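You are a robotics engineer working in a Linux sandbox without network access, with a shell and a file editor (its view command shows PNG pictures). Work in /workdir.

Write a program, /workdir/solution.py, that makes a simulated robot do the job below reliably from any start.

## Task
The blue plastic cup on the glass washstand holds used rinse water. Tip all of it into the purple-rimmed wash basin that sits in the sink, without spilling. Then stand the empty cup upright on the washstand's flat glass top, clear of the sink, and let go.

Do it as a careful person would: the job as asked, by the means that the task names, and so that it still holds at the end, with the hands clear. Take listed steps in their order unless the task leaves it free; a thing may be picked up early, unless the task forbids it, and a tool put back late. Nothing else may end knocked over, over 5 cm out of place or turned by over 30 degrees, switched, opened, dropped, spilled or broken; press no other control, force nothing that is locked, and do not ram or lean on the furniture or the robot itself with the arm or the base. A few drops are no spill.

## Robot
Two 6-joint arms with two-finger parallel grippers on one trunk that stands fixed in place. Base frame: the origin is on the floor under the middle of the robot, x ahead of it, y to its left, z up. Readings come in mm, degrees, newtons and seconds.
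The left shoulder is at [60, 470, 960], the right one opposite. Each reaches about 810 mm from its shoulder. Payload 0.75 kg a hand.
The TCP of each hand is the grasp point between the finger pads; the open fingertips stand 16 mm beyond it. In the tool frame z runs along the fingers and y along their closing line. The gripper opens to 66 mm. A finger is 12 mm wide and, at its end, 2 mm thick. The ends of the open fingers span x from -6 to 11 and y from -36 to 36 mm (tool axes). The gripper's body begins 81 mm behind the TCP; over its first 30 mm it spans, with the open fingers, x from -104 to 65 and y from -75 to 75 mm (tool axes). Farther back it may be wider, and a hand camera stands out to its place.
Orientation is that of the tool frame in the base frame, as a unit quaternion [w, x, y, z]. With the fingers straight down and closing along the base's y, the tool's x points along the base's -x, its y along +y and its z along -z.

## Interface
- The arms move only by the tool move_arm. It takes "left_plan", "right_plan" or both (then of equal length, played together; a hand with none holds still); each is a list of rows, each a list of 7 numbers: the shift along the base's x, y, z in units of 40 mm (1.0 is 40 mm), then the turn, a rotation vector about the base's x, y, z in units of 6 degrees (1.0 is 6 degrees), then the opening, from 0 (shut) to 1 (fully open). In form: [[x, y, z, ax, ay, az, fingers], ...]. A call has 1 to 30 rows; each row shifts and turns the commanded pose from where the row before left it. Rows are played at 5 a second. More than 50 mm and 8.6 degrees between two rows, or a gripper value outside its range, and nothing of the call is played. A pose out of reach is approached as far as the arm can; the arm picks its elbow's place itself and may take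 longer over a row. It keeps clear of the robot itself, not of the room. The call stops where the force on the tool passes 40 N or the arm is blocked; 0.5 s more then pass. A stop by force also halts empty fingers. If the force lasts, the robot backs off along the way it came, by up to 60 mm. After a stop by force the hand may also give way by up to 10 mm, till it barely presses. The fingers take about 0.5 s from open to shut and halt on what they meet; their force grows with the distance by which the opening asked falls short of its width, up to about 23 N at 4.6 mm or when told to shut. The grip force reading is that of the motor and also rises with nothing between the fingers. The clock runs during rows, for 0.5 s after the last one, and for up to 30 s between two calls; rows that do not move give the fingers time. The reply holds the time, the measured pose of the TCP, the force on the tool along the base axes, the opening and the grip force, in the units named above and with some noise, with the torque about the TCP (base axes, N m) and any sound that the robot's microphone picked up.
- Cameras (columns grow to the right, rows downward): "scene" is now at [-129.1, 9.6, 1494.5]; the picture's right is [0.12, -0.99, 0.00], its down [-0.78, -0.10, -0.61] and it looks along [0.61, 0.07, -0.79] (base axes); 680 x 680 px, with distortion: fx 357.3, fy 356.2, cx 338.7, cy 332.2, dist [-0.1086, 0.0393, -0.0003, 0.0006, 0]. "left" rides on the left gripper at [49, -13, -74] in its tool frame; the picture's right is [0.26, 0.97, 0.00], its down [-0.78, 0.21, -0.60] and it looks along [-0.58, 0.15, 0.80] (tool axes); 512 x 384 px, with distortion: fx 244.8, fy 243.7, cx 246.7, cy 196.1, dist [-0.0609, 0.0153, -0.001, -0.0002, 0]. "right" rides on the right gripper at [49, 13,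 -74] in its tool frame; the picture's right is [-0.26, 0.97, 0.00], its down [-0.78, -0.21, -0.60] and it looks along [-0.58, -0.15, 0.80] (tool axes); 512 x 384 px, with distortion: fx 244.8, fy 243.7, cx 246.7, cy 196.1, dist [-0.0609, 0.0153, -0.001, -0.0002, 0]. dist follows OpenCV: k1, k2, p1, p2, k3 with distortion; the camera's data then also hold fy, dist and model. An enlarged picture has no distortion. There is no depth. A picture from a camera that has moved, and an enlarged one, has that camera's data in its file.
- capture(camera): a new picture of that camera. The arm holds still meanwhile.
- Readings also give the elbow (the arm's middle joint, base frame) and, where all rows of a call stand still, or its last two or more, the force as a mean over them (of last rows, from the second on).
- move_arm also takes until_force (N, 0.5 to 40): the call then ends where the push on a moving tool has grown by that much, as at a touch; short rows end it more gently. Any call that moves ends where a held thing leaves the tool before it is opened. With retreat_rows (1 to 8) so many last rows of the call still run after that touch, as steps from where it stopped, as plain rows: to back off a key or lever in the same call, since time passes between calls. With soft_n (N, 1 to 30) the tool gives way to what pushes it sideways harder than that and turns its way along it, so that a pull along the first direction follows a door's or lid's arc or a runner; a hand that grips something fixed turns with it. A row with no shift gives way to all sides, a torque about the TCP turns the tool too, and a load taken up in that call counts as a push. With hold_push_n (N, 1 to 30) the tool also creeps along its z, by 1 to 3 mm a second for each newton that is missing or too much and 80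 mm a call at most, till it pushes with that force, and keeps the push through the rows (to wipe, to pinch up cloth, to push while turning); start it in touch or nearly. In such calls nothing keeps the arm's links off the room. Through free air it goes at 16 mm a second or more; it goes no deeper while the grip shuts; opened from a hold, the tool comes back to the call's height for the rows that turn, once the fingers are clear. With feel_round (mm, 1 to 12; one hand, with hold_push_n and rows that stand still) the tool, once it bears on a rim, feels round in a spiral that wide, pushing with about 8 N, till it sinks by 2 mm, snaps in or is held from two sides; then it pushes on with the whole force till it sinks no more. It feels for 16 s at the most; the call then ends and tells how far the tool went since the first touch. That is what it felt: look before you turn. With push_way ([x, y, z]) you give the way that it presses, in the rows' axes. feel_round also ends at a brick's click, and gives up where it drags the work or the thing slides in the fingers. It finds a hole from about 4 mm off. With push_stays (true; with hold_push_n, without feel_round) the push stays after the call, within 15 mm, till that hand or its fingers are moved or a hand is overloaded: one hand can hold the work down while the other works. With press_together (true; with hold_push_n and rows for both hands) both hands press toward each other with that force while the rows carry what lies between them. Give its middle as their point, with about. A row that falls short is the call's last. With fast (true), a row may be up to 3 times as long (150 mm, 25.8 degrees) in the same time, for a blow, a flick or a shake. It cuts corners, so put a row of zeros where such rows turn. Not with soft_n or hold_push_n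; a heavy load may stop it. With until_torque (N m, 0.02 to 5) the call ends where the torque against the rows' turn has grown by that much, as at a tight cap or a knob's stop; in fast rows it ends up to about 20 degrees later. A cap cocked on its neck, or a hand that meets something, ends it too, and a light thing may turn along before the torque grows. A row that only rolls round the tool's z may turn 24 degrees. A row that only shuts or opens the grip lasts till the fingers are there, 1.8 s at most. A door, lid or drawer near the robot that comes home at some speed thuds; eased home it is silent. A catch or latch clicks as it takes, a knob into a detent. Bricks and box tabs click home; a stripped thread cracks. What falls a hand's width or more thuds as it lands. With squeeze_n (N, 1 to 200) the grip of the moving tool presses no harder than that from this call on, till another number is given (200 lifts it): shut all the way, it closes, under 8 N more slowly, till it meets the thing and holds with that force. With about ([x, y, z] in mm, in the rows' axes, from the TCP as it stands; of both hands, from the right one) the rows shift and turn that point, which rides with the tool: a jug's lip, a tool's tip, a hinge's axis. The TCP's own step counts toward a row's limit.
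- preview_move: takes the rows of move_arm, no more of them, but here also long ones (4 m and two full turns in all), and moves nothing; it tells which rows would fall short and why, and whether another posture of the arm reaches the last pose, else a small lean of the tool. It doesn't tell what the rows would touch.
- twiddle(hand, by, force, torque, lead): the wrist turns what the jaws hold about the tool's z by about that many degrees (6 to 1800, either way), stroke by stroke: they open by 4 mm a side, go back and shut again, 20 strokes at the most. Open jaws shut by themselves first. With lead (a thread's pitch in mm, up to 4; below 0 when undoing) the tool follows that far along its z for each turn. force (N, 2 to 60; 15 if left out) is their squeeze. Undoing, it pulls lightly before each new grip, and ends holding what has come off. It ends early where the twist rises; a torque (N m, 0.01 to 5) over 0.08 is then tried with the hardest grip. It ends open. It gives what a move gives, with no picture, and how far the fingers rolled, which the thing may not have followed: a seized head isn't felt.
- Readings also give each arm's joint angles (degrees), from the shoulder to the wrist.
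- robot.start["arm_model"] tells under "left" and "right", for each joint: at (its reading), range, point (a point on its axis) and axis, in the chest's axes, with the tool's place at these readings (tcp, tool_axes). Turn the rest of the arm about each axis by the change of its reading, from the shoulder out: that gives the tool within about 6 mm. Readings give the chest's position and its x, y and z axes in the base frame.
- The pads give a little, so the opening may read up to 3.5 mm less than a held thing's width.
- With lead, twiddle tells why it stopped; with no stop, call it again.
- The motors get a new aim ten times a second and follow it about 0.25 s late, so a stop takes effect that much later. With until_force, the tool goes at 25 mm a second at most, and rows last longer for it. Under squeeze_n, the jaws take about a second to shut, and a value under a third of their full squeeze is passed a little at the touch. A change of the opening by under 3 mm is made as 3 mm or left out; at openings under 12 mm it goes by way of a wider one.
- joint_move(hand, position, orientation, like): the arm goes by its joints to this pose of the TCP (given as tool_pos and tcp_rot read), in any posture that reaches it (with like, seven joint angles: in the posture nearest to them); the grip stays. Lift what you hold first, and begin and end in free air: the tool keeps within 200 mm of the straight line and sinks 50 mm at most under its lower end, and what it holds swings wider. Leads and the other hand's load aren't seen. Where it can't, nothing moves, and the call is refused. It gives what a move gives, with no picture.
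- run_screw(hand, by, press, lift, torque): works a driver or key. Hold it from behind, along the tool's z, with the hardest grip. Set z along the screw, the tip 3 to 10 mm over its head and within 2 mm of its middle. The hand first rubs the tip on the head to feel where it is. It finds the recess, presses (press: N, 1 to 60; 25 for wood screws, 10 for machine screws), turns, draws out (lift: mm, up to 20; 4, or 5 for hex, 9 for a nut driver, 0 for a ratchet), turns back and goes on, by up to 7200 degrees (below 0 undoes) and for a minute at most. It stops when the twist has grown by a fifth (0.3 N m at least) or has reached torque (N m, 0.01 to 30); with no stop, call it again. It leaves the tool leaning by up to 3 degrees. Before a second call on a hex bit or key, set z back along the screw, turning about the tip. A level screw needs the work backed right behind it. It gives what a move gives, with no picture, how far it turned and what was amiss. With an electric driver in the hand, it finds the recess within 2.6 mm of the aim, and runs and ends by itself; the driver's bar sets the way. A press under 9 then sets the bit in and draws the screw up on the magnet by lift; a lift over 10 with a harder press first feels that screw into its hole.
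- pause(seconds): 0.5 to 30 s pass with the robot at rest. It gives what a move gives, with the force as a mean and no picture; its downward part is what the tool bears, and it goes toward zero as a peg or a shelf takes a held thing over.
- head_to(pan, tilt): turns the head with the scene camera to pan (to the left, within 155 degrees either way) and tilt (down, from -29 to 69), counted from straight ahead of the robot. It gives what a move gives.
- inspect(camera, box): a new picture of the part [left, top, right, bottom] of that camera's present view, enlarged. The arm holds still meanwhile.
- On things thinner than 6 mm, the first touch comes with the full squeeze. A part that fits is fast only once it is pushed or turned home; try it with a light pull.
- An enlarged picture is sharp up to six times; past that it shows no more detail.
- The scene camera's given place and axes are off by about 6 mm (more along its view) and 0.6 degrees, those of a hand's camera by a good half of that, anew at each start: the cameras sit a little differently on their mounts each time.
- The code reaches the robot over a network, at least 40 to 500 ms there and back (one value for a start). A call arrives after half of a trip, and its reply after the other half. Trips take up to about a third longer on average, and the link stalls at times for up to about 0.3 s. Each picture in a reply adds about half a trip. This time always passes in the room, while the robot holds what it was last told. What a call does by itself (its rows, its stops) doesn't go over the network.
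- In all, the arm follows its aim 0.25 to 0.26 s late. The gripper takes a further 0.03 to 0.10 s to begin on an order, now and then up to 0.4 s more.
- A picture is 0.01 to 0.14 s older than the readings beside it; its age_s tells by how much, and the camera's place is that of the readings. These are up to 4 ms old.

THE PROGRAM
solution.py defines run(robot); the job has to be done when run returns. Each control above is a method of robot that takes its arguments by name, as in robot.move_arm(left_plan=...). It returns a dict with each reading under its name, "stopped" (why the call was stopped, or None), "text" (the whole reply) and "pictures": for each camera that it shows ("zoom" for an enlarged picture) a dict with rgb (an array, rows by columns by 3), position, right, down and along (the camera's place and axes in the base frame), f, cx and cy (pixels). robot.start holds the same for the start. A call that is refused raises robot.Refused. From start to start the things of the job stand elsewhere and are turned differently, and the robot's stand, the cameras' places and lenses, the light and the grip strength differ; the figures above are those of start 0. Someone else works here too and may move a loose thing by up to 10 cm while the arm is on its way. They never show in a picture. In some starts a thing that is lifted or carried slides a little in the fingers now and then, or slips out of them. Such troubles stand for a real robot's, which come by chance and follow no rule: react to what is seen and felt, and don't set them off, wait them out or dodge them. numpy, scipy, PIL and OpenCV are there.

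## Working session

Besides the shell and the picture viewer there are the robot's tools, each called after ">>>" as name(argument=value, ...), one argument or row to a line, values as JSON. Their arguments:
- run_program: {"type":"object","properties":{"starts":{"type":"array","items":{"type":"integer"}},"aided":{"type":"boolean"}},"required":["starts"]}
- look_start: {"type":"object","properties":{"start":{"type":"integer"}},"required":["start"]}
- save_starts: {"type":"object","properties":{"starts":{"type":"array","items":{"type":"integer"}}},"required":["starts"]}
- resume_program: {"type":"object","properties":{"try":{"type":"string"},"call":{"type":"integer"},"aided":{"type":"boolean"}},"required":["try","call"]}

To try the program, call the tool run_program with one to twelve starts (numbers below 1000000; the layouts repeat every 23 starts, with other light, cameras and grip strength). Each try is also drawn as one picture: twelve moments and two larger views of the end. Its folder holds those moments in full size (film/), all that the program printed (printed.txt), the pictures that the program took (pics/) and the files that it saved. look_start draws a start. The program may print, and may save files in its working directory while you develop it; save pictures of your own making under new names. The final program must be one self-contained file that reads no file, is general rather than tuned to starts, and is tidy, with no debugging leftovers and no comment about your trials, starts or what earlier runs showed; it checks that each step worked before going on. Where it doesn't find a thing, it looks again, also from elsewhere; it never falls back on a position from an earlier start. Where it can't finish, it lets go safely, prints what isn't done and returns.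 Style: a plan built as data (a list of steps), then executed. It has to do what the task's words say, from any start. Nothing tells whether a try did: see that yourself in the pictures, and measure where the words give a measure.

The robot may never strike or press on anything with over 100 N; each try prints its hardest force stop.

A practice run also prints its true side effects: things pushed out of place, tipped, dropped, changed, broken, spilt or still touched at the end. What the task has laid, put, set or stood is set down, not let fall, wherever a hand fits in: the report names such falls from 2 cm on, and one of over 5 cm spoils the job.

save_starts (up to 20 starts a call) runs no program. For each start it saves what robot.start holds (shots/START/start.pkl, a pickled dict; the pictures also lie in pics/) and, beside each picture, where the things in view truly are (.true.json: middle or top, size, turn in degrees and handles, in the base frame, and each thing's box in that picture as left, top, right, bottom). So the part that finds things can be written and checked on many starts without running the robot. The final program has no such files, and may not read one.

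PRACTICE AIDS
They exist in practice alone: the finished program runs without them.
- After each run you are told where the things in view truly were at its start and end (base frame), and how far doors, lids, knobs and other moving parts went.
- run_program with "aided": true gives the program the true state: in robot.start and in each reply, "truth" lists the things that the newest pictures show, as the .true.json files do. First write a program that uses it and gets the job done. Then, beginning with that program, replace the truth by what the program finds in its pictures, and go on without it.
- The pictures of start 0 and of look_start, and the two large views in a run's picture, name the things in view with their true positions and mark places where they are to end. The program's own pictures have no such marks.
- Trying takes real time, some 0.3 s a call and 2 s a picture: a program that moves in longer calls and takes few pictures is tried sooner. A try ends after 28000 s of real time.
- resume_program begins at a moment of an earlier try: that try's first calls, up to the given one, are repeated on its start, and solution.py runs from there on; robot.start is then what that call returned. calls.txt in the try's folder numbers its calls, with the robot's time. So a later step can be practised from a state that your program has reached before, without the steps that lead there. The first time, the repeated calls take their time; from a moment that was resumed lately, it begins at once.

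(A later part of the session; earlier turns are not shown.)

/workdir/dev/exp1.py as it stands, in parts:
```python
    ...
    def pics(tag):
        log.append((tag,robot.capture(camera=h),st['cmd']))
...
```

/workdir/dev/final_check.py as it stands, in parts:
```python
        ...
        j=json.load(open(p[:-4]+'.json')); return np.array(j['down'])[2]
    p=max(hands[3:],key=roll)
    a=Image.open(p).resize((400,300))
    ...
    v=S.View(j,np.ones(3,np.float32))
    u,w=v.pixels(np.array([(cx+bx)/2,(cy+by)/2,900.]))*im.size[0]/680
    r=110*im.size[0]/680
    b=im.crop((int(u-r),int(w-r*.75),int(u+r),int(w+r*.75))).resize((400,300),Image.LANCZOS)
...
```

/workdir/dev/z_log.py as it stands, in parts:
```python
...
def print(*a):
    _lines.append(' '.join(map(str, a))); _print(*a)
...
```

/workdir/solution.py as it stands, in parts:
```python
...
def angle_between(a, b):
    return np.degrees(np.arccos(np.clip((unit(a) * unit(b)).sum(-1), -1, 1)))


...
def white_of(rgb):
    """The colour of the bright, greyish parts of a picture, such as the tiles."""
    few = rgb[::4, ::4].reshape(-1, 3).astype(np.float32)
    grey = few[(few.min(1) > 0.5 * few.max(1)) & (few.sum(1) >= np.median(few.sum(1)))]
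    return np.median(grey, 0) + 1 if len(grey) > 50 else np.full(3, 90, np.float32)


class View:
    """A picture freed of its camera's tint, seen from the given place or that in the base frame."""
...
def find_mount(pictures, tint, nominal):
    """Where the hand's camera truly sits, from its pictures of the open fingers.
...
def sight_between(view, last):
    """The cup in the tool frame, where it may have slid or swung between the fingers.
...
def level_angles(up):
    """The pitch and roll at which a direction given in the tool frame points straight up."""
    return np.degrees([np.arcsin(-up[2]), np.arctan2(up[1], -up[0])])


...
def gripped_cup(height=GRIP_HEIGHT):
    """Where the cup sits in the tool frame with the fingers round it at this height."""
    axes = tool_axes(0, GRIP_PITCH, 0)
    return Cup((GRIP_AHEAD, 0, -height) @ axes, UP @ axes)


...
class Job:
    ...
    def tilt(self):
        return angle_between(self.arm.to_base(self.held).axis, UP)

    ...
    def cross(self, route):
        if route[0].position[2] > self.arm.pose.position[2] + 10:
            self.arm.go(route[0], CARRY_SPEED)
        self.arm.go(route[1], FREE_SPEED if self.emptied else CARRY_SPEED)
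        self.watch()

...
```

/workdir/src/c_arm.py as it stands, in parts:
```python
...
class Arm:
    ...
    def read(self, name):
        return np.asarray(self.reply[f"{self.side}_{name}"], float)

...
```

View /workdir/dev/final_check.png

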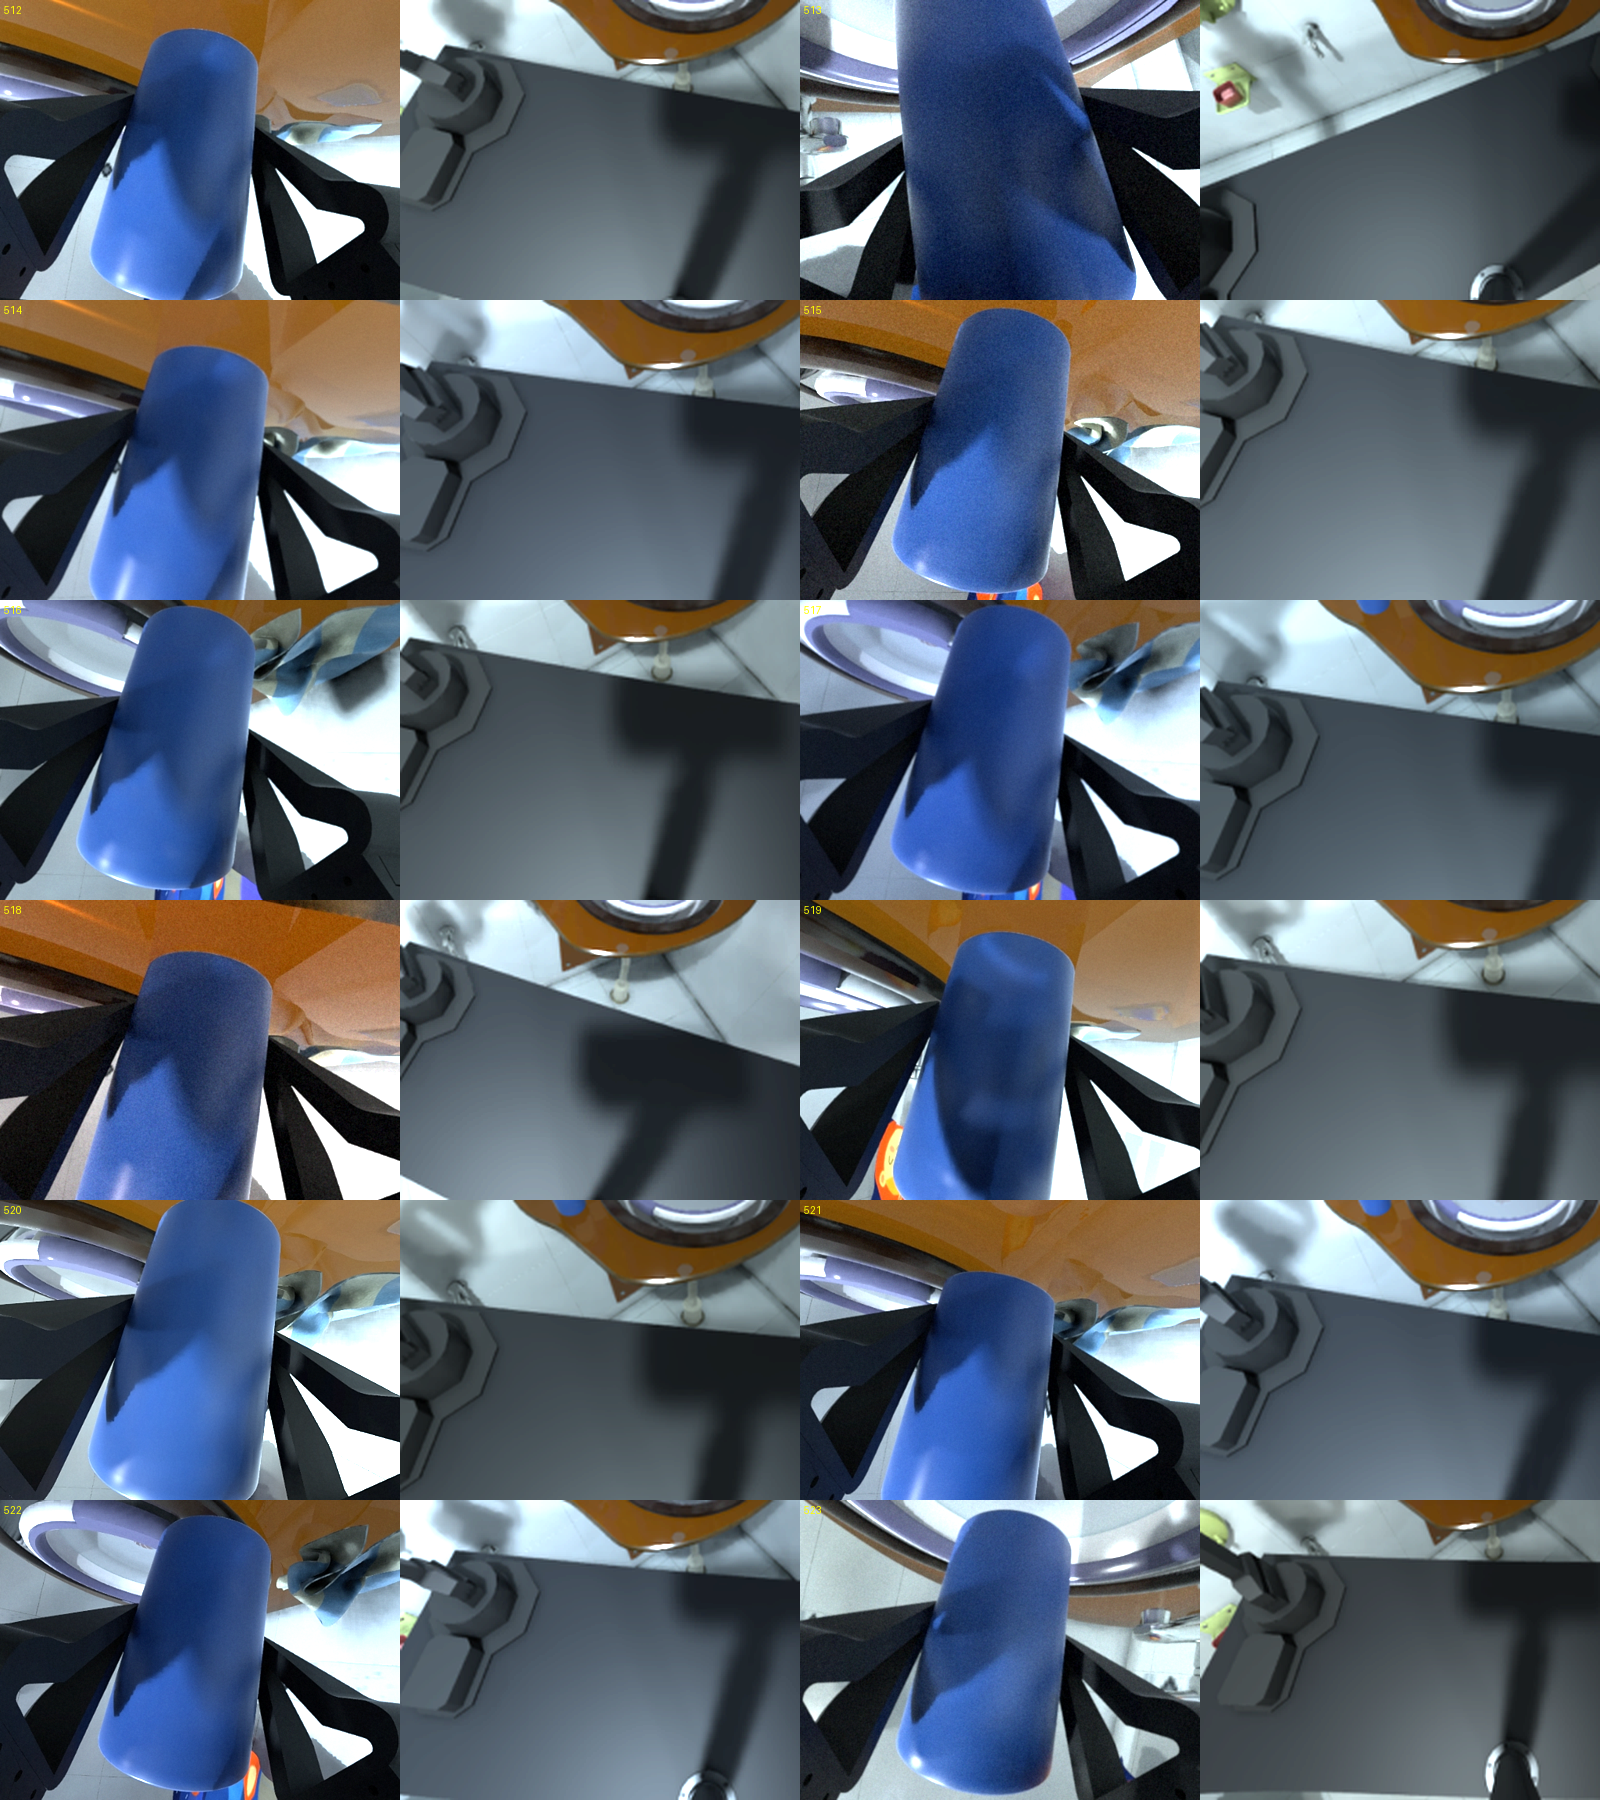

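```bash
cd /workdir && python3 - <<'EOF'
from PIL import Image
import glob
print(Image.open(sorted(glob.glob('runs/034_start512/film/*.png'))[-1]).size)
s=open('dev/final_check.py').read()
s=s.replace("p=max(hands[3:],key=roll)","p=min(hands[3:],key=roll)")
s=s.replace("*im.size[0]/680\n    r=110*im.size[0]/680","*im.size[1]/680+((im.size[0]-im.size[1])/2,0)\n    r=110*im.size[1]/680")
open('dev/final_check.py','w').write(s)
EOF
python3 dev/final_check.py >/dev/null; cat runs/034_start513/pics/000_scene.json | head -30 | tr -d '\n ' | cut -c1-400
```

```text
(640, 400)
{"position":[-141.9,-30.0,1486.6],"right":[-0.4179,-0.9085,0.0],"down":[-0.7728,0.3555,-0.5256],"along":[0.4775,-0.2197,-0.8507],"f":292.6,"cx":338.7,"cy":332.2,"fy":291.7,"dist":[-0.1086,0.0393,-0.0003,0.0006,0],"model":"radial","age_s":0.034}
```

View /workdir/dev/final_check.png

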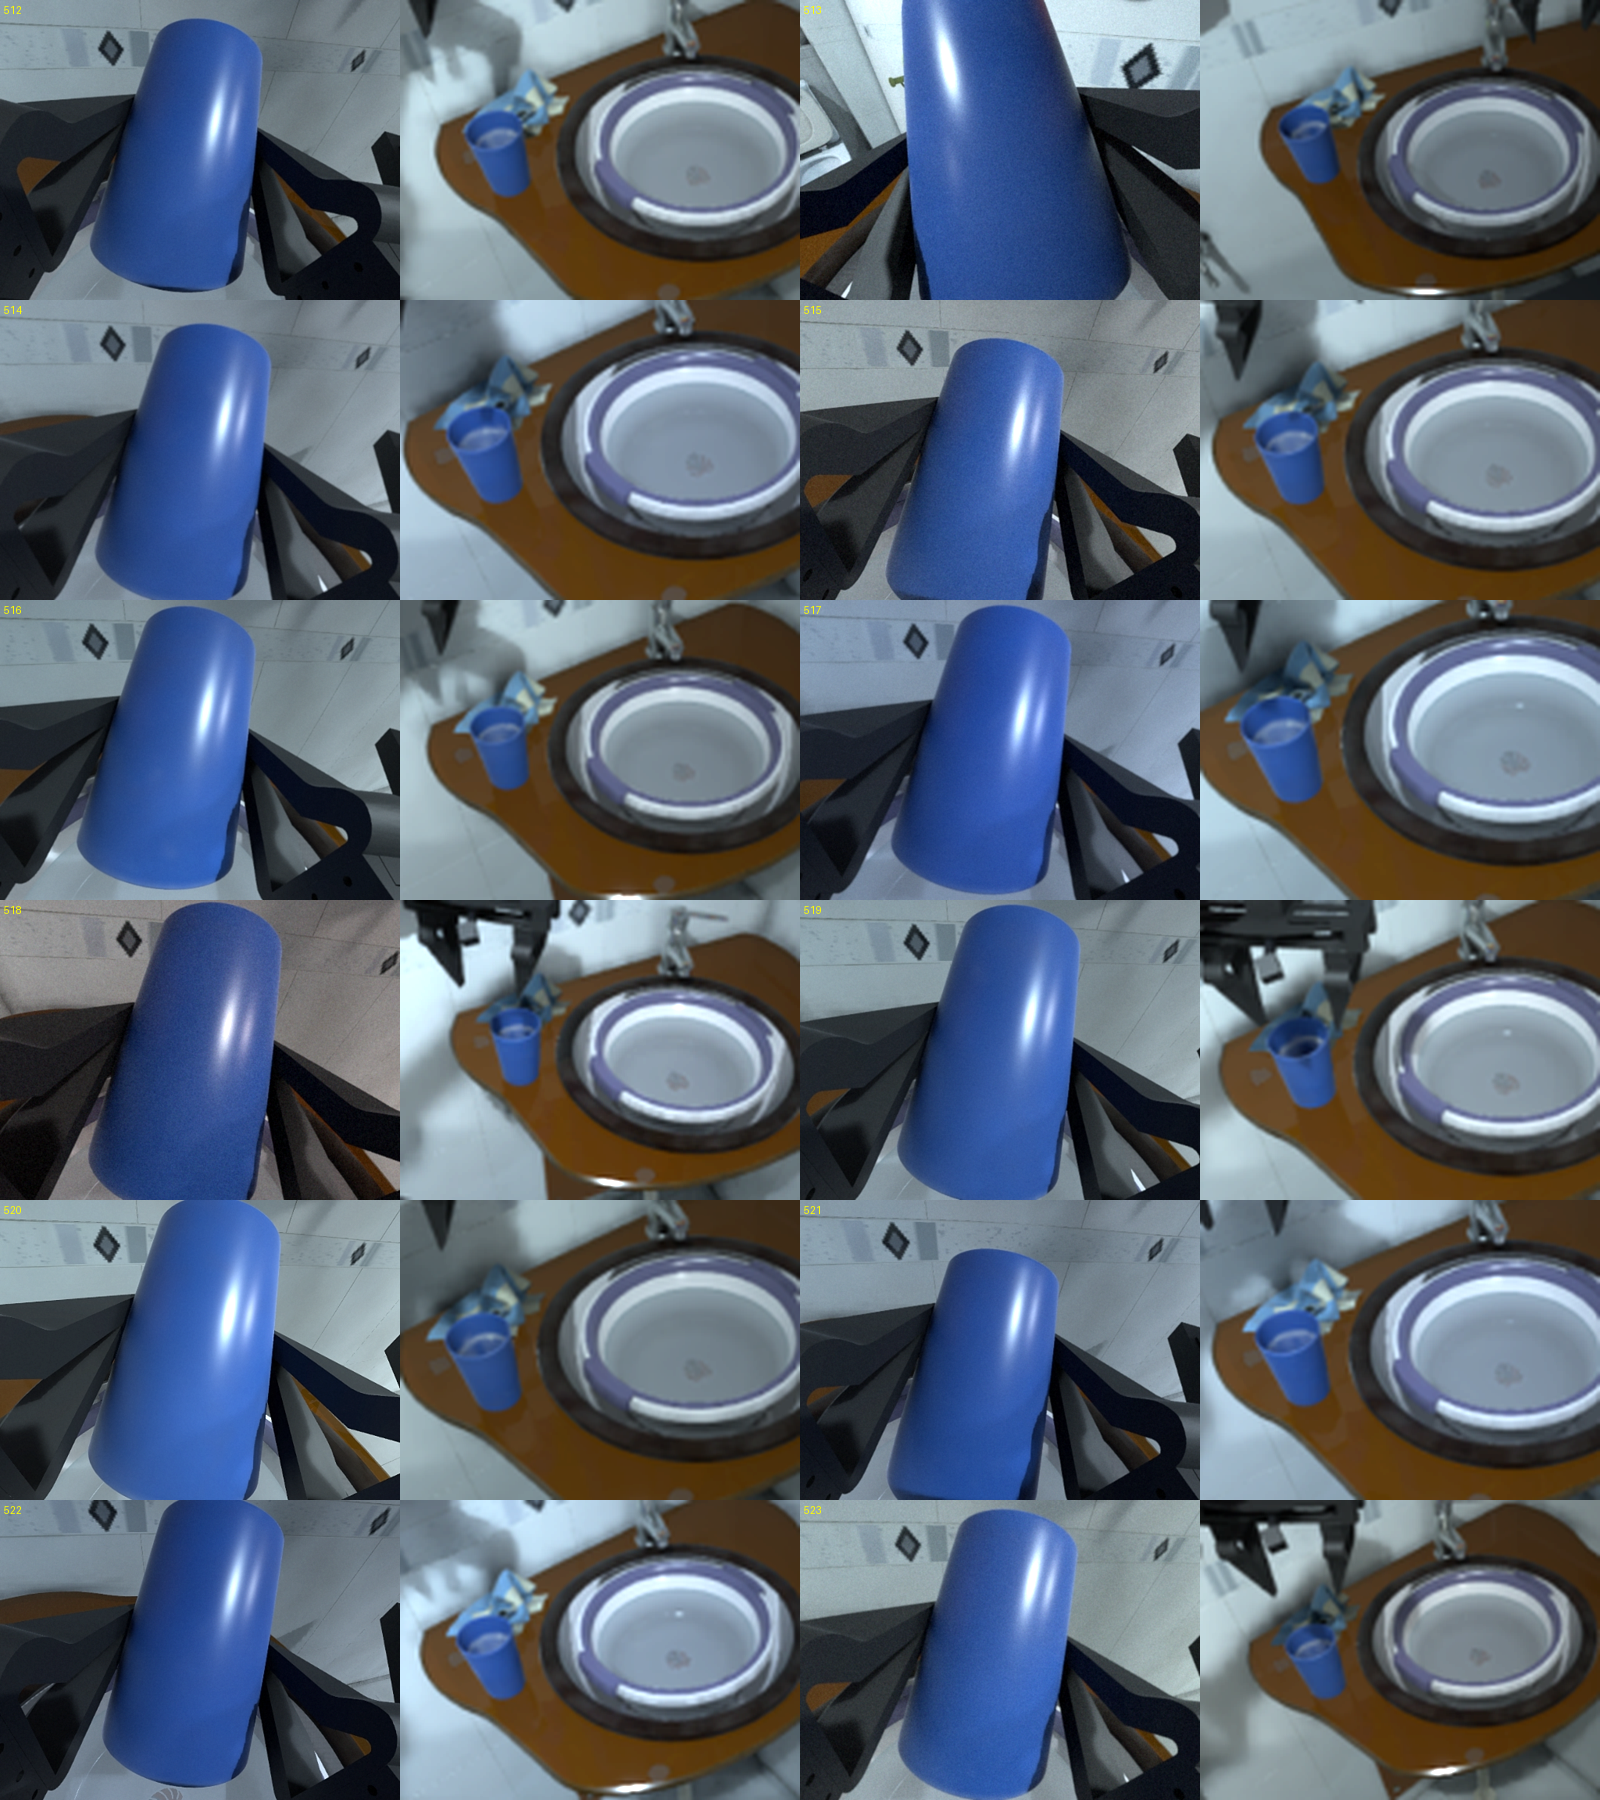

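```bash
cd /workdir && cat dev/z_peek.py; ls runs/023_start200/pics | tail -12; ls runs/023_start200; cat > dev/slides.py <<'EOF'
import sys, glob, json, numpy as np
sys.path.insert(0,'/workdir')
import solution as S
from PIL import Image
def load(p):
    j=json.load(open(p[:-4]+'.json')); j['rgb']=np.array(Image.open(p).convert('RGB')); return j
for d in sorted(glob.glob('runs/034_start*')):
    side='right' if d.endswith('513') else 'left'
    ps=sorted(glob.glob(d+f'/pics/*_{side}.png')); pics=[load(p) for p in ps]
    tint=S.white_of(pics[0]['rgb'])
    sg=-1 if side=='left' else 1
    ax=np.column_stack([(-sg*0.26,0.97,0),(-0.78,-sg*0.21,-0.60),(-0.58,-sg*0.15,0.80)])
    u,_,vt=np.linalg.svd(ax); nominal=(np.array([49,13.*sg,-74]),u@vt)
    mount=S.find_mount(pics[:3],tint,nominal) or nominal
    k=min(range(3,len(pics)),key=lambda i:pics[i]['down'][2])
    out=[]
    for i in range(k-9,k+5):
        c=S.sight_between(S.View(pics[i],tint,mount),S.gripped_cup())
        out.append('--' if c is None else '%2.0f'%np.linalg.norm(c.foot-S.gripped_cup().foot))
    print(d[-3:],' '.join(out))
EOF
python3 dev/slides.py
```

```text
def _peek(job, name):
    arm = job.arm
    back = arm.pose
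    if arm.side != 'left': return
    pose = arm.pose_for(at_height(job.foot, 1130.0), arm.told_mount[0], 0, 89, 0)
    pose = Pose(pose.position - 18 * unit(at_height(job.foot - arm.shoulder, 0.0)), pose.axes)
    arm.go(pose, FREE_SPEED)
    a = job.robot.capture(camera=arm.side)["pictures"][arm.side]["rgb"]
    v = job.scene()
    c = v.pixels(job.room.basin)
    b = job.robot.inspect(camera="scene", box=[int(c[0] - 85), int(c[1] - 75), int(c[0] + 85), int(c[1] + 95)])["pictures"]["zoom"]["rgb"]
    cv2.imwrite(f'peek_{name}.png', np.hstack([cv2.resize(a[:192, 150:342], (384, 384)), cv2.resize(b, (384, 384), interpolation=cv2.INTER_AREA)])[..., ::-1])
    arm.go(back, FREE_SPEED)
_close_in, _check = Job.close_in, Job.check
def _a(self): _peek(self, 'before'); _close_in(self)
def _b(self): _check(self); _peek(self, 'after')
Job.close_in, Job.check = _a, _b
087_left.json
087_left.png
089_left.json
089_left.png
093_scene.json
093_scene.png
095_left.json
095_left.png
096_scene.json
096_scene.png
097_zoom.json
097_zoom.png
calls.txt
debug.txt
film
film.png
log.pkl
peek_after.png
peek_before.png
pics
printed.txt
solution.py
512  1  1  1  1  0  1  1  5  5  5  5  9  9  9
513  3  8  9  8  7  7  7  7  7  7 10 11 14 14
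514  1  1  1  1  1  1  1  2  1  1  1  0  1  0
515  1  1  2  7  7  7  7 14 13 13 32 38 38 44
516  0  0  1  1  0  0  0  1  1  1  1  0  1  1
517  1  1  2  2  2  2  1  2  1  1  1  1  1  2
518  1  1  1  1  2  2  1  0  1  1  6  6  7  7
519  1  1  1  1  2  1  1  1  1  1  1  1  1  2
520  1  1  1  1  1  1  1  1  1  1  1  1  1  2
521  1  1  1  1  1  1 14 14 14 14 18 18 23 23
522  1  1  7  7  7  7 11 11 11 12 15 19 19 21
523  1  1  1  1  1  1  1  1  5  5  5  6  6  6
```

```bash
cd /workdir && python3 - <<'EOF'
from PIL import Image
import numpy as np, glob
rows=[]
for s in (200,205):
    r=np.hstack([np.array(Image.open(f'runs/023_start{s}/peek_{n}.png').convert('RGB')) for n in('before','after')])
    rows.append(np.clip(r*1.6,0,255).astype(np.uint8))
ps=sorted(glob.glob('runs/034_start515/pics/*_left.png'))[-9:-1]
for k in (0,4):
    rows.append(np.clip(np.hstack([np.array(Image.open(p).convert('RGB').resize((384,288))) for p in ps[k:k+4]])*1.6,0,255).astype(np.uint8))
Image.fromarray(np.vstack(rows)).save('dev/band_check.png')
print(ps)
EOF
cut -c1-60 runs/034_start515/calls.txt | tail -34 | tr '\n' ';'
```

```text
['runs/034_start515/pics/051_left.png', 'runs/034_start515/pics/054_left.png', 'runs/034_start515/pics/056_left.png', 'runs/034_start515/pics/062_left.png', 'runs/034_start515/pics/067_left.png', 'runs/034_start515/pics/069_left.png', 'runs/034_start515/pics/080_left.png', 'runs/034_start515/pics/084_left.png']
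41 67.8 s move_arm;42 67.9 s capture;43 72.6 s move_arm;44 72.7 s capture;45 76.1 s pause;46 76.2 s capture;47 80.9 s move_arm;48 84.6 s move_arm;49 88.4 s move_arm;50 88.5 s capture;51 89.1 s capture;52 91.1 s move_arm;53 95.2 s move_arm;54 95.3 s capture;55 98.4 s move_arm;56 98.4 s capture;57 101.3 s move_arm;58 102.9 s move_arm;59 104.3 s move_arm;60 105.6 s move_arm;61 107.0 s move_arm;62 108.4 s move_arm;63 109.8 s move_arm;64 111.1 s move_arm;65 111.2 s capture;66 114.8 s move_arm;67 116.1 s move_arm;68 116.2 s capture;69 118.2 s move_arm;70 118.3 s capture;71 122.3 s move_arm;72 124.9 s move_arm;73 124.9 s capture;74 129.5 s move_arm;
```

View /workdir/dev/band_check.png

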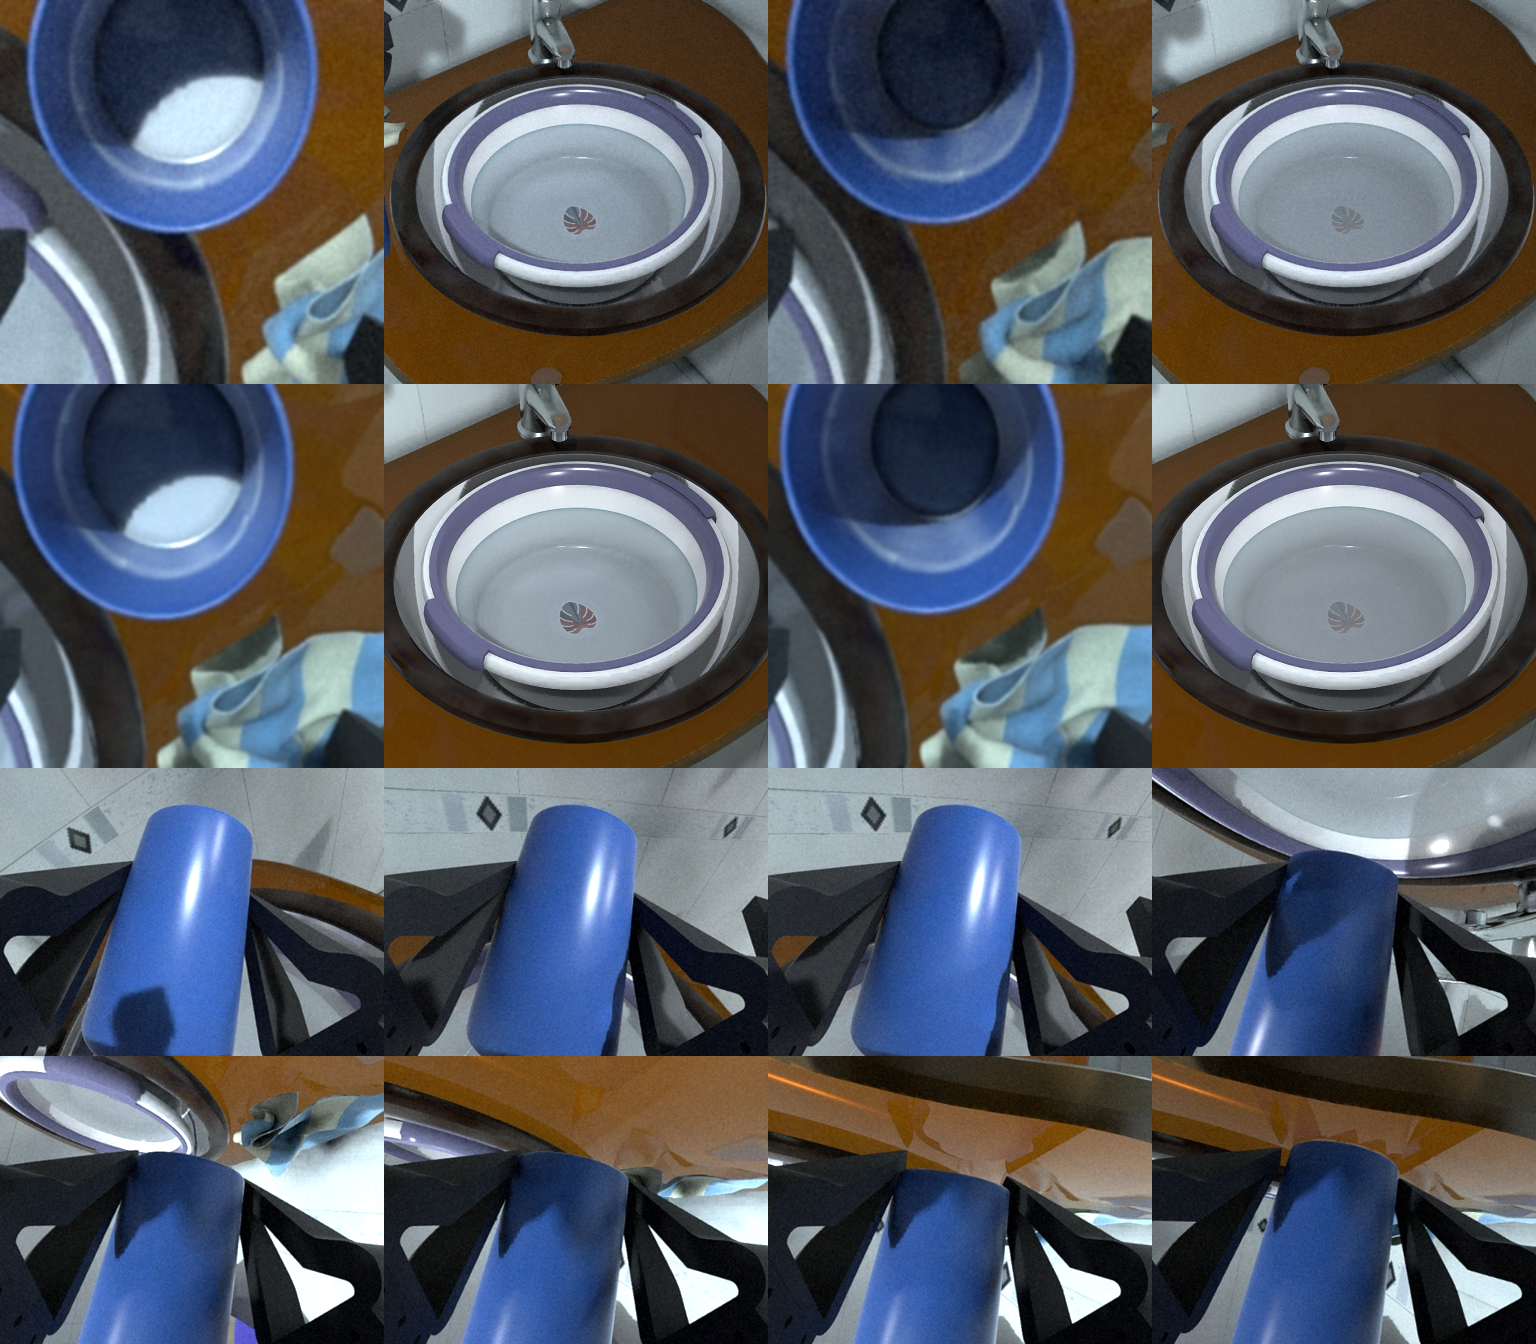

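```bash
cd /workdir && cat > dev/slides2.py <<'EOF'
import sys, glob, json, numpy as np
sys.path.insert(0,'/workdir')
import solution as S
from PIL import Image
def load(p):
    j=json.load(open(p[:-4]+'.json')); j['rgb']=np.array(Image.open(p).convert('RGB')); return j
for d in sys.argv[1:]:
    d='runs/'+d
    side='left' if len(glob.glob(d+'/pics/*_left.png'))>3 else 'right'
    ps=sorted(glob.glob(d+f'/pics/*_{side}.png')); pics=[load(p) for p in ps]
    tint=S.white_of(pics[0]['rgb'])
    sg=-1 if side=='left' else 1
    ax=np.column_stack([(-sg*0.26,0.97,0),(-0.78,-sg*0.21,-0.60),(-0.58,-sg*0.15,0.80)])
    u,_,vt=np.linalg.svd(ax); nominal=(np.array([49,13.*sg,-74]),u@vt)
    mount=S.find_mount(pics[:3],tint,nominal) or nominal
    k=min(range(3,len(pics)),key=lambda i:pics[i]['down'][2])
    print(d); last=S.gripped_cup()
    for i in range(k-9,len(pics)):
        c=S.sight_between(S.View(pics[i],tint,mount),last)
        if c is None: print(ps[i][-12:],'--'); continue
        last=c
        fwd=np.cross((0,1,0),c.axis)
        cam=np.column_stack([pics[i][a] for a in('right','down','along')])
        R=cam@nominal[1].T
        print(ps[i][-12:],'h %.1f'%(-c.foot@c.axis),'ahead %.1f'%(c.foot@fwd),'pitch %.1f roll %.1f'%tuple(S.level_angles(c.axis)),'tilt(read) %.0f'%S.angle_between(R@c.axis,S.UP))
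EOF
python3 dev/slides2.py 034_start515 034_start521 034_start522
```

```text
runs/034_start515
031_left.png h 49.4 ahead 4.2 pitch 38.1 roll 0.4 tilt(read) 2
034_left.png h 49.5 ahead 4.2 pitch 38.2 roll 0.3 tilt(read) 4
038_left.png h 49.5 ahead 4.4 pitch 38.4 roll 0.3 tilt(read) 4
041_left.png h 44.1 ahead 4.3 pitch 40.4 roll 0.2 tilt(read) 28
043_left.png h 44.5 ahead 4.6 pitch 40.8 roll 0.1 tilt(read) 49
046_left.png h 44.9 ahead 4.9 pitch 41.2 roll -0.1 tilt(read) 70
049_left.png h 44.3 ahead 4.6 pitch 40.0 roll -0.2 tilt(read) 96
051_left.png h 36.9 ahead 4.4 pitch 40.7 roll -0.0 tilt(read) 119
054_left.png h 37.6 ahead 5.2 pitch 40.4 roll 0.3 tilt(read) 136
056_left.png h 37.6 ahead 5.2 pitch 40.4 roll 0.3 tilt(read) 136
062_left.png h 18.0 ahead 5.4 pitch 39.1 roll 0.1 tilt(read) 3
067_left.png h 12.2 ahead 5.8 pitch 40.6 roll -0.2 tilt(read) 5
069_left.png h 12.1 ahead 5.6 pitch 40.4 roll 0.1 tilt(read) 2
080_left.png h 6.4 ahead 5.7 pitch 37.1 roll 1.7 tilt(read) 5
084_left.png h 17.7 ahead 6.4 pitch 38.0 roll 0.0 tilt(read) 3
086_left.png h 28.4 ahead 2.8 pitch 38.4 roll -0.3 tilt(read) 2
runs/034_start521
095_left.png h 48.9 ahead 3.0 pitch 38.1 roll -0.2 tilt(read) 1
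098_left.png h 48.9 ahead 3.0 pitch 37.9 roll 0.0 tilt(read) 1
101_left.png h 48.9 ahead 3.3 pitch 38.1 roll 0.1 tilt(read) 1
104_left.png h 48.9 ahead 3.2 pitch 38.1 roll 0.2 tilt(read) 24
106_left.png h 49.0 ahead 3.1 pitch 38.3 roll 0.0 tilt(read) 46
109_left.png h 49.0 ahead 3.1 pitch 38.3 roll 0.1 tilt(read) 68
111_left.png h 36.5 ahead 4.9 pitch 37.4 roll 0.1 tilt(read) 94
114_left.png h 35.9 ahead 4.2 pitch 38.4 roll 0.1 tilt(read) 116
116_left.png h 36.6 ahead 5.0 pitch 37.9 roll 0.5 tilt(read) 135
119_left.png h 36.5 ahead 5.0 pitch 37.9 roll 0.5 tilt(read) 135
124_left.png h 32.1 ahead 5.3 pitch 38.9 roll 0.3 tilt(read) 0
128_left.png h 31.8 ahead 4.9 pitch 38.8 roll 0.4 tilt(read) 1
131_left.png h 26.8 ahead 4.8 pitch 39.0 roll 0.2 tilt(read) 1
141_left.png h 26.8 ahead 5.1 pitch 38.6 roll 0.2 tilt(read) 0
145_left.png h 27.4 ahead 4.8 pitch 38.3 roll 0.2 tilt(read) 1
147_left.png h 29.4 ahead 1.9 pitch 37.8 roll 0.1 tilt(read) 1
runs/034_start522
025_left.png h 50.7 ahead 2.9 pitch 37.8 roll 0.2 tilt(read) 0
028_left.png h 50.7 ahead 2.8 pitch 37.8 roll 0.2 tilt(read) 0
032_left.png h 56.9 ahead 1.9 pitch 38.5 roll 3.6 tilt(read) 3
035_left.png h 55.7 ahead 1.5 pitch 34.7 roll 2.1 tilt(read) 24
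038_left.png h 55.8 ahead 1.4 pitch 34.9 roll 1.9 tilt(read) 47
041_left.png h 55.7 ahead 1.5 pitch 34.8 roll 1.7 tilt(read) 69
044_left.png h 54.5 ahead -0.3 pitch 30.2 roll 0.5 tilt(read) 96
046_left.png h 55.1 ahead -0.8 pitch 31.0 roll 0.4 tilt(read) 118
049_left.png h 54.6 ahead -0.4 pitch 30.3 roll 0.7 tilt(read) 136
052_left.png h 54.6 ahead -0.4 pitch 30.2 roll 0.7 tilt(read) 136
058_left.png h 53.9 ahead -2.1 pitch 28.3 roll 1.0 tilt(read) 3
063_left.png h 51.8 ahead -4.3 pitch 25.1 roll 0.5 tilt(read) 3
065_left.png h 51.6 ahead -4.3 pitch 24.9 roll 0.6 tilt(read) 1
076_left.png h 51.7 ahead -4.7 pitch 23.4 roll 0.8 tilt(read) 1
080_left.png h 41.1 ahead -5.7 pitch 23.5 roll 1.0 tilt(read) 0
083_left.png h 30.9 ahead 1.6 pitch 37.4 roll 0.2 tilt(read) 0
```

```bash
cd /workdir && ls; ls dev; cat dev/held.py; grep -l squeeze_n runs/*/solution.py | cut -d/ -f2 | tr '\n' ' '; ls runs | cut -d_ -f1 | sort | uniq -c | tr '\n' ' '
```

```text
__pycache__
dev
out
pics
runs
shots
solution.py
src
src_v2
src_v3
start0
ana.py
band_check.png
brief.py
build.sh
clut.py
cmds.py
coll.py
cupfit0.py
exp1.py
fake.py
final.sh
final_check.png
final_check.py
fingers.py
fitq.py
held.py
hv.py
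inhand.py
kin.py
mc.py
mc2.py
mkheld.py
mont.py
outline.py
play.py
play2.py
rect.py
show.py
slides.py
slides2.py
slipx.sh
stats.py
steep.py
sub.py
t1.py
t2.py
tap.py
tb.py
th.py
th2.py
th3.py
th4.py
th5.py
tp.py
tv.py
twb.py
twb2.py
ws.py
x_job.py
x_slip.py
z_faults.py
z_log.py
z_peek.py
z_pourpics.py
z_slack.py
import sys, ast, re, numpy as np
for run in sys.argv[1:]:
    L = open(f'/workdir/runs/{run}/debug.txt').read().splitlines()
    out = []; last = None; op = None
    for i, l in enumerate(L):
        m = re.search(r'\[(\d+)\].*open=(\S+)', l)
        if m: n, op = m[1], float(m[2])
        if "'up'" in l and 'agreed' in L[i - 1]:
            d = ast.literal_eval(L[i - 1].strip()[5:]); u = ast.literal_eval(l.strip()[5:])
            f, a = np.array(d['foot']), np.array(d['axis']); pitch = np.degrees(np.arctan2(-a[2], -a[0]))
            h = -f @ a; deep = (f + h * a) @ np.array([a[2], 0, -a[0]])
            cur = np.array([pitch, h, deep])
            if last is None or np.abs(cur - last).max() > 2.5:
                out.append(f"[{n}] tilt {np.degrees(np.arccos(np.clip(u['up'][2], -1, 1))):.0f}: p{pitch:.0f} h{h:.0f} d{deep:.0f} o{op:.0f}"); last = cur
    print(run, ' | '.join(out))
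      1 003       1 004       1 005       1 006       1 007       2 008       6 009       3 010       3 011       4 012       8 013       1 014       8 015       1 016       1 017       1 018       1 019       1 020       1 021       4 022      12 023      12 024       8 031       3 032      12 033      12 034 
```

```bash
cd /workdir && cat > dev/slides3.py <<'EOF'
import sys, glob, json, numpy as np, pickle, os
from multiprocessing import Pool
sys.path.insert(0,'/workdir')
import solution as S
from PIL import Image
def load(p):
    j=json.load(open(p[:-4]+'.json')); j['rgb']=np.array(Image.open(p).convert('RGB')); return j
def one(d):
    side='left' if len(glob.glob(d+'/pics/*_left.png'))>3 else 'right'
    ps=sorted(glob.glob(d+f'/pics/*_{side}.png')); pics=[load(p) for p in ps]
    tint=S.white_of(pics[0]['rgb'])
    sg=-1 if side=='left' else 1
    ax=np.column_stack([(-sg*0.26,0.97,0),(-0.78,-sg*0.21,-0.60),(-0.58,-sg*0.15,0.80)])
    u,_,vt=np.linalg.svd(ax); nominal=(np.array([49,13.*sg,-74]),u@vt)
    mount=S.find_mount(pics[:3],tint,nominal) or nominal
    k=min(range(3,len(pics)),key=lambda i:pics[i]['down'][2])
    if pics[k-1]['down'][2]<pics[k]['down'][2]+0.02: k-=1
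    last=S.gripped_cup(); out=[]
    for i in range(k-8,min(k+6,len(pics))):
        c=S.sight_between(S.View(pics[i],tint,mount),last)
        if c is None: out.append((np.nan,np.nan)); continue
        last=c; out.append((-c.foot@c.axis,S.level_angles(c.axis)[0]))
    return d,np.array(out)
if __name__=='__main__':
    ds=[d for p in sys.argv[1:] for d in sorted(glob.glob(f'runs/{p}_*'))]
    for d,o in Pool(4).map(one,ds):
        if np.nanmax(np.abs(o-o[0]),0).max()<3 and abs(o[0,0]-50)<3: print(d[5:],'steady'); continue
        print(d[5:],'h',' '.join('%2.0f'%v for v in o[:,0]),'| pitch %.0f..%.0f'%(np.nanmin(o[:,1]),np.nanmax(o[:,1])))
EOF
OMP_NUM_THREADS=1 python3 dev/slides3.py 023 024 031 033 034 > /tmp/sl.txt; grep -c steady /tmp/sl.txt; grep -v steady /tmp/sl.txt
```

```text
31
023_start202 h 48 49 49 49 49 49 48 41 40 40 40 40 39 39 | pitch 36..40
023_start205 h 50 60 59 59 60 60 60 60 59 60 57 57 57 57 | pitch 36..40
023_start206 h 50 50 49 49 49 49 49 49 49 49 45 45 41 41 | pitch 36..39
023_start208 h 50 50 50 50 49 49 49 50 49 49 47 47 44 44 | pitch 36..40
023_start209 h 50 50 47 47 47 47 47 47 46 47 37 31 31 30 | pitch 37..41
024_start215 h 52 61 54 54 48 48 48 49 48 48 46 44 42 43 | pitch 38..48
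024_start216 h 49 49 46 46 41 41 41 41 41 41 37 34 33 33 | pitch 38..42
024_start219 h 51 51 51 51 51 51 51 51 51 51 51 44 44 44 | pitch 38..42
024_start220 h 49 49 42 43 43 43 43 42 43 43 43 43 42 42 | pitch 38..43
024_start221 h 48 48 40 41 41 34 34 34 34 34 34 33 33 32 | pitch 38..42
024_start222 h 49 49 49 49 40 40 40 35 35 35 31 28 28 28 | pitch 36..41
033_start500 h 51 52 51 51 50 49 49 48 48 48 44 44 44 44 | pitch 37..45
033_start503 h 50 50 50 50 50 50 50 48 45 45 43 42 42 42 | pitch 38..39
033_start505 h 50 50 50 49 49 49 49 49 44 44 41 41 41 41 | pitch 36..40
033_start506 h 51 60 58 58 58 58 54 54 54 54 54 42 42 42 | pitch 38..43
033_start508 h 49 49 49 45 45 45 45 43 43 42 36 36 35 35 | pitch 39..43
033_start509 h 49 49 47 47 42 42 38 38 38 38 36 34 32 32 | pitch 36..43
033_start510 h 53 53 53 53 53 53 53 54 53 53 53 53 53 53 | pitch 36..38
034_start512 h 51 51 50 50 50 50 50 45 45 45 45 42 42 42 | pitch 37..40
034_start513 h 53 58 58 58 57 57 53 53 53 53 51 51 49 49 | pitch 38..41
034_start515 h 49 49 50 44 45 45 44 37 38 38 18 12 12  6 | pitch 37..41
034_start518 h 51 51 51 51 51 51 51 51 51 51 48 48 48 48 | pitch 35..39
034_start521 h 49 49 49 49 49 49 37 36 37 37 32 32 27 27 | pitch 37..39
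034_start522 h 51 51 57 56 56 56 54 55 55 55 54 52 52 52 | pitch 23..39
034_start523 h 50 51 51 51 51 51 51 51 49 49 49 49 49 49 | pitch 32..38
```

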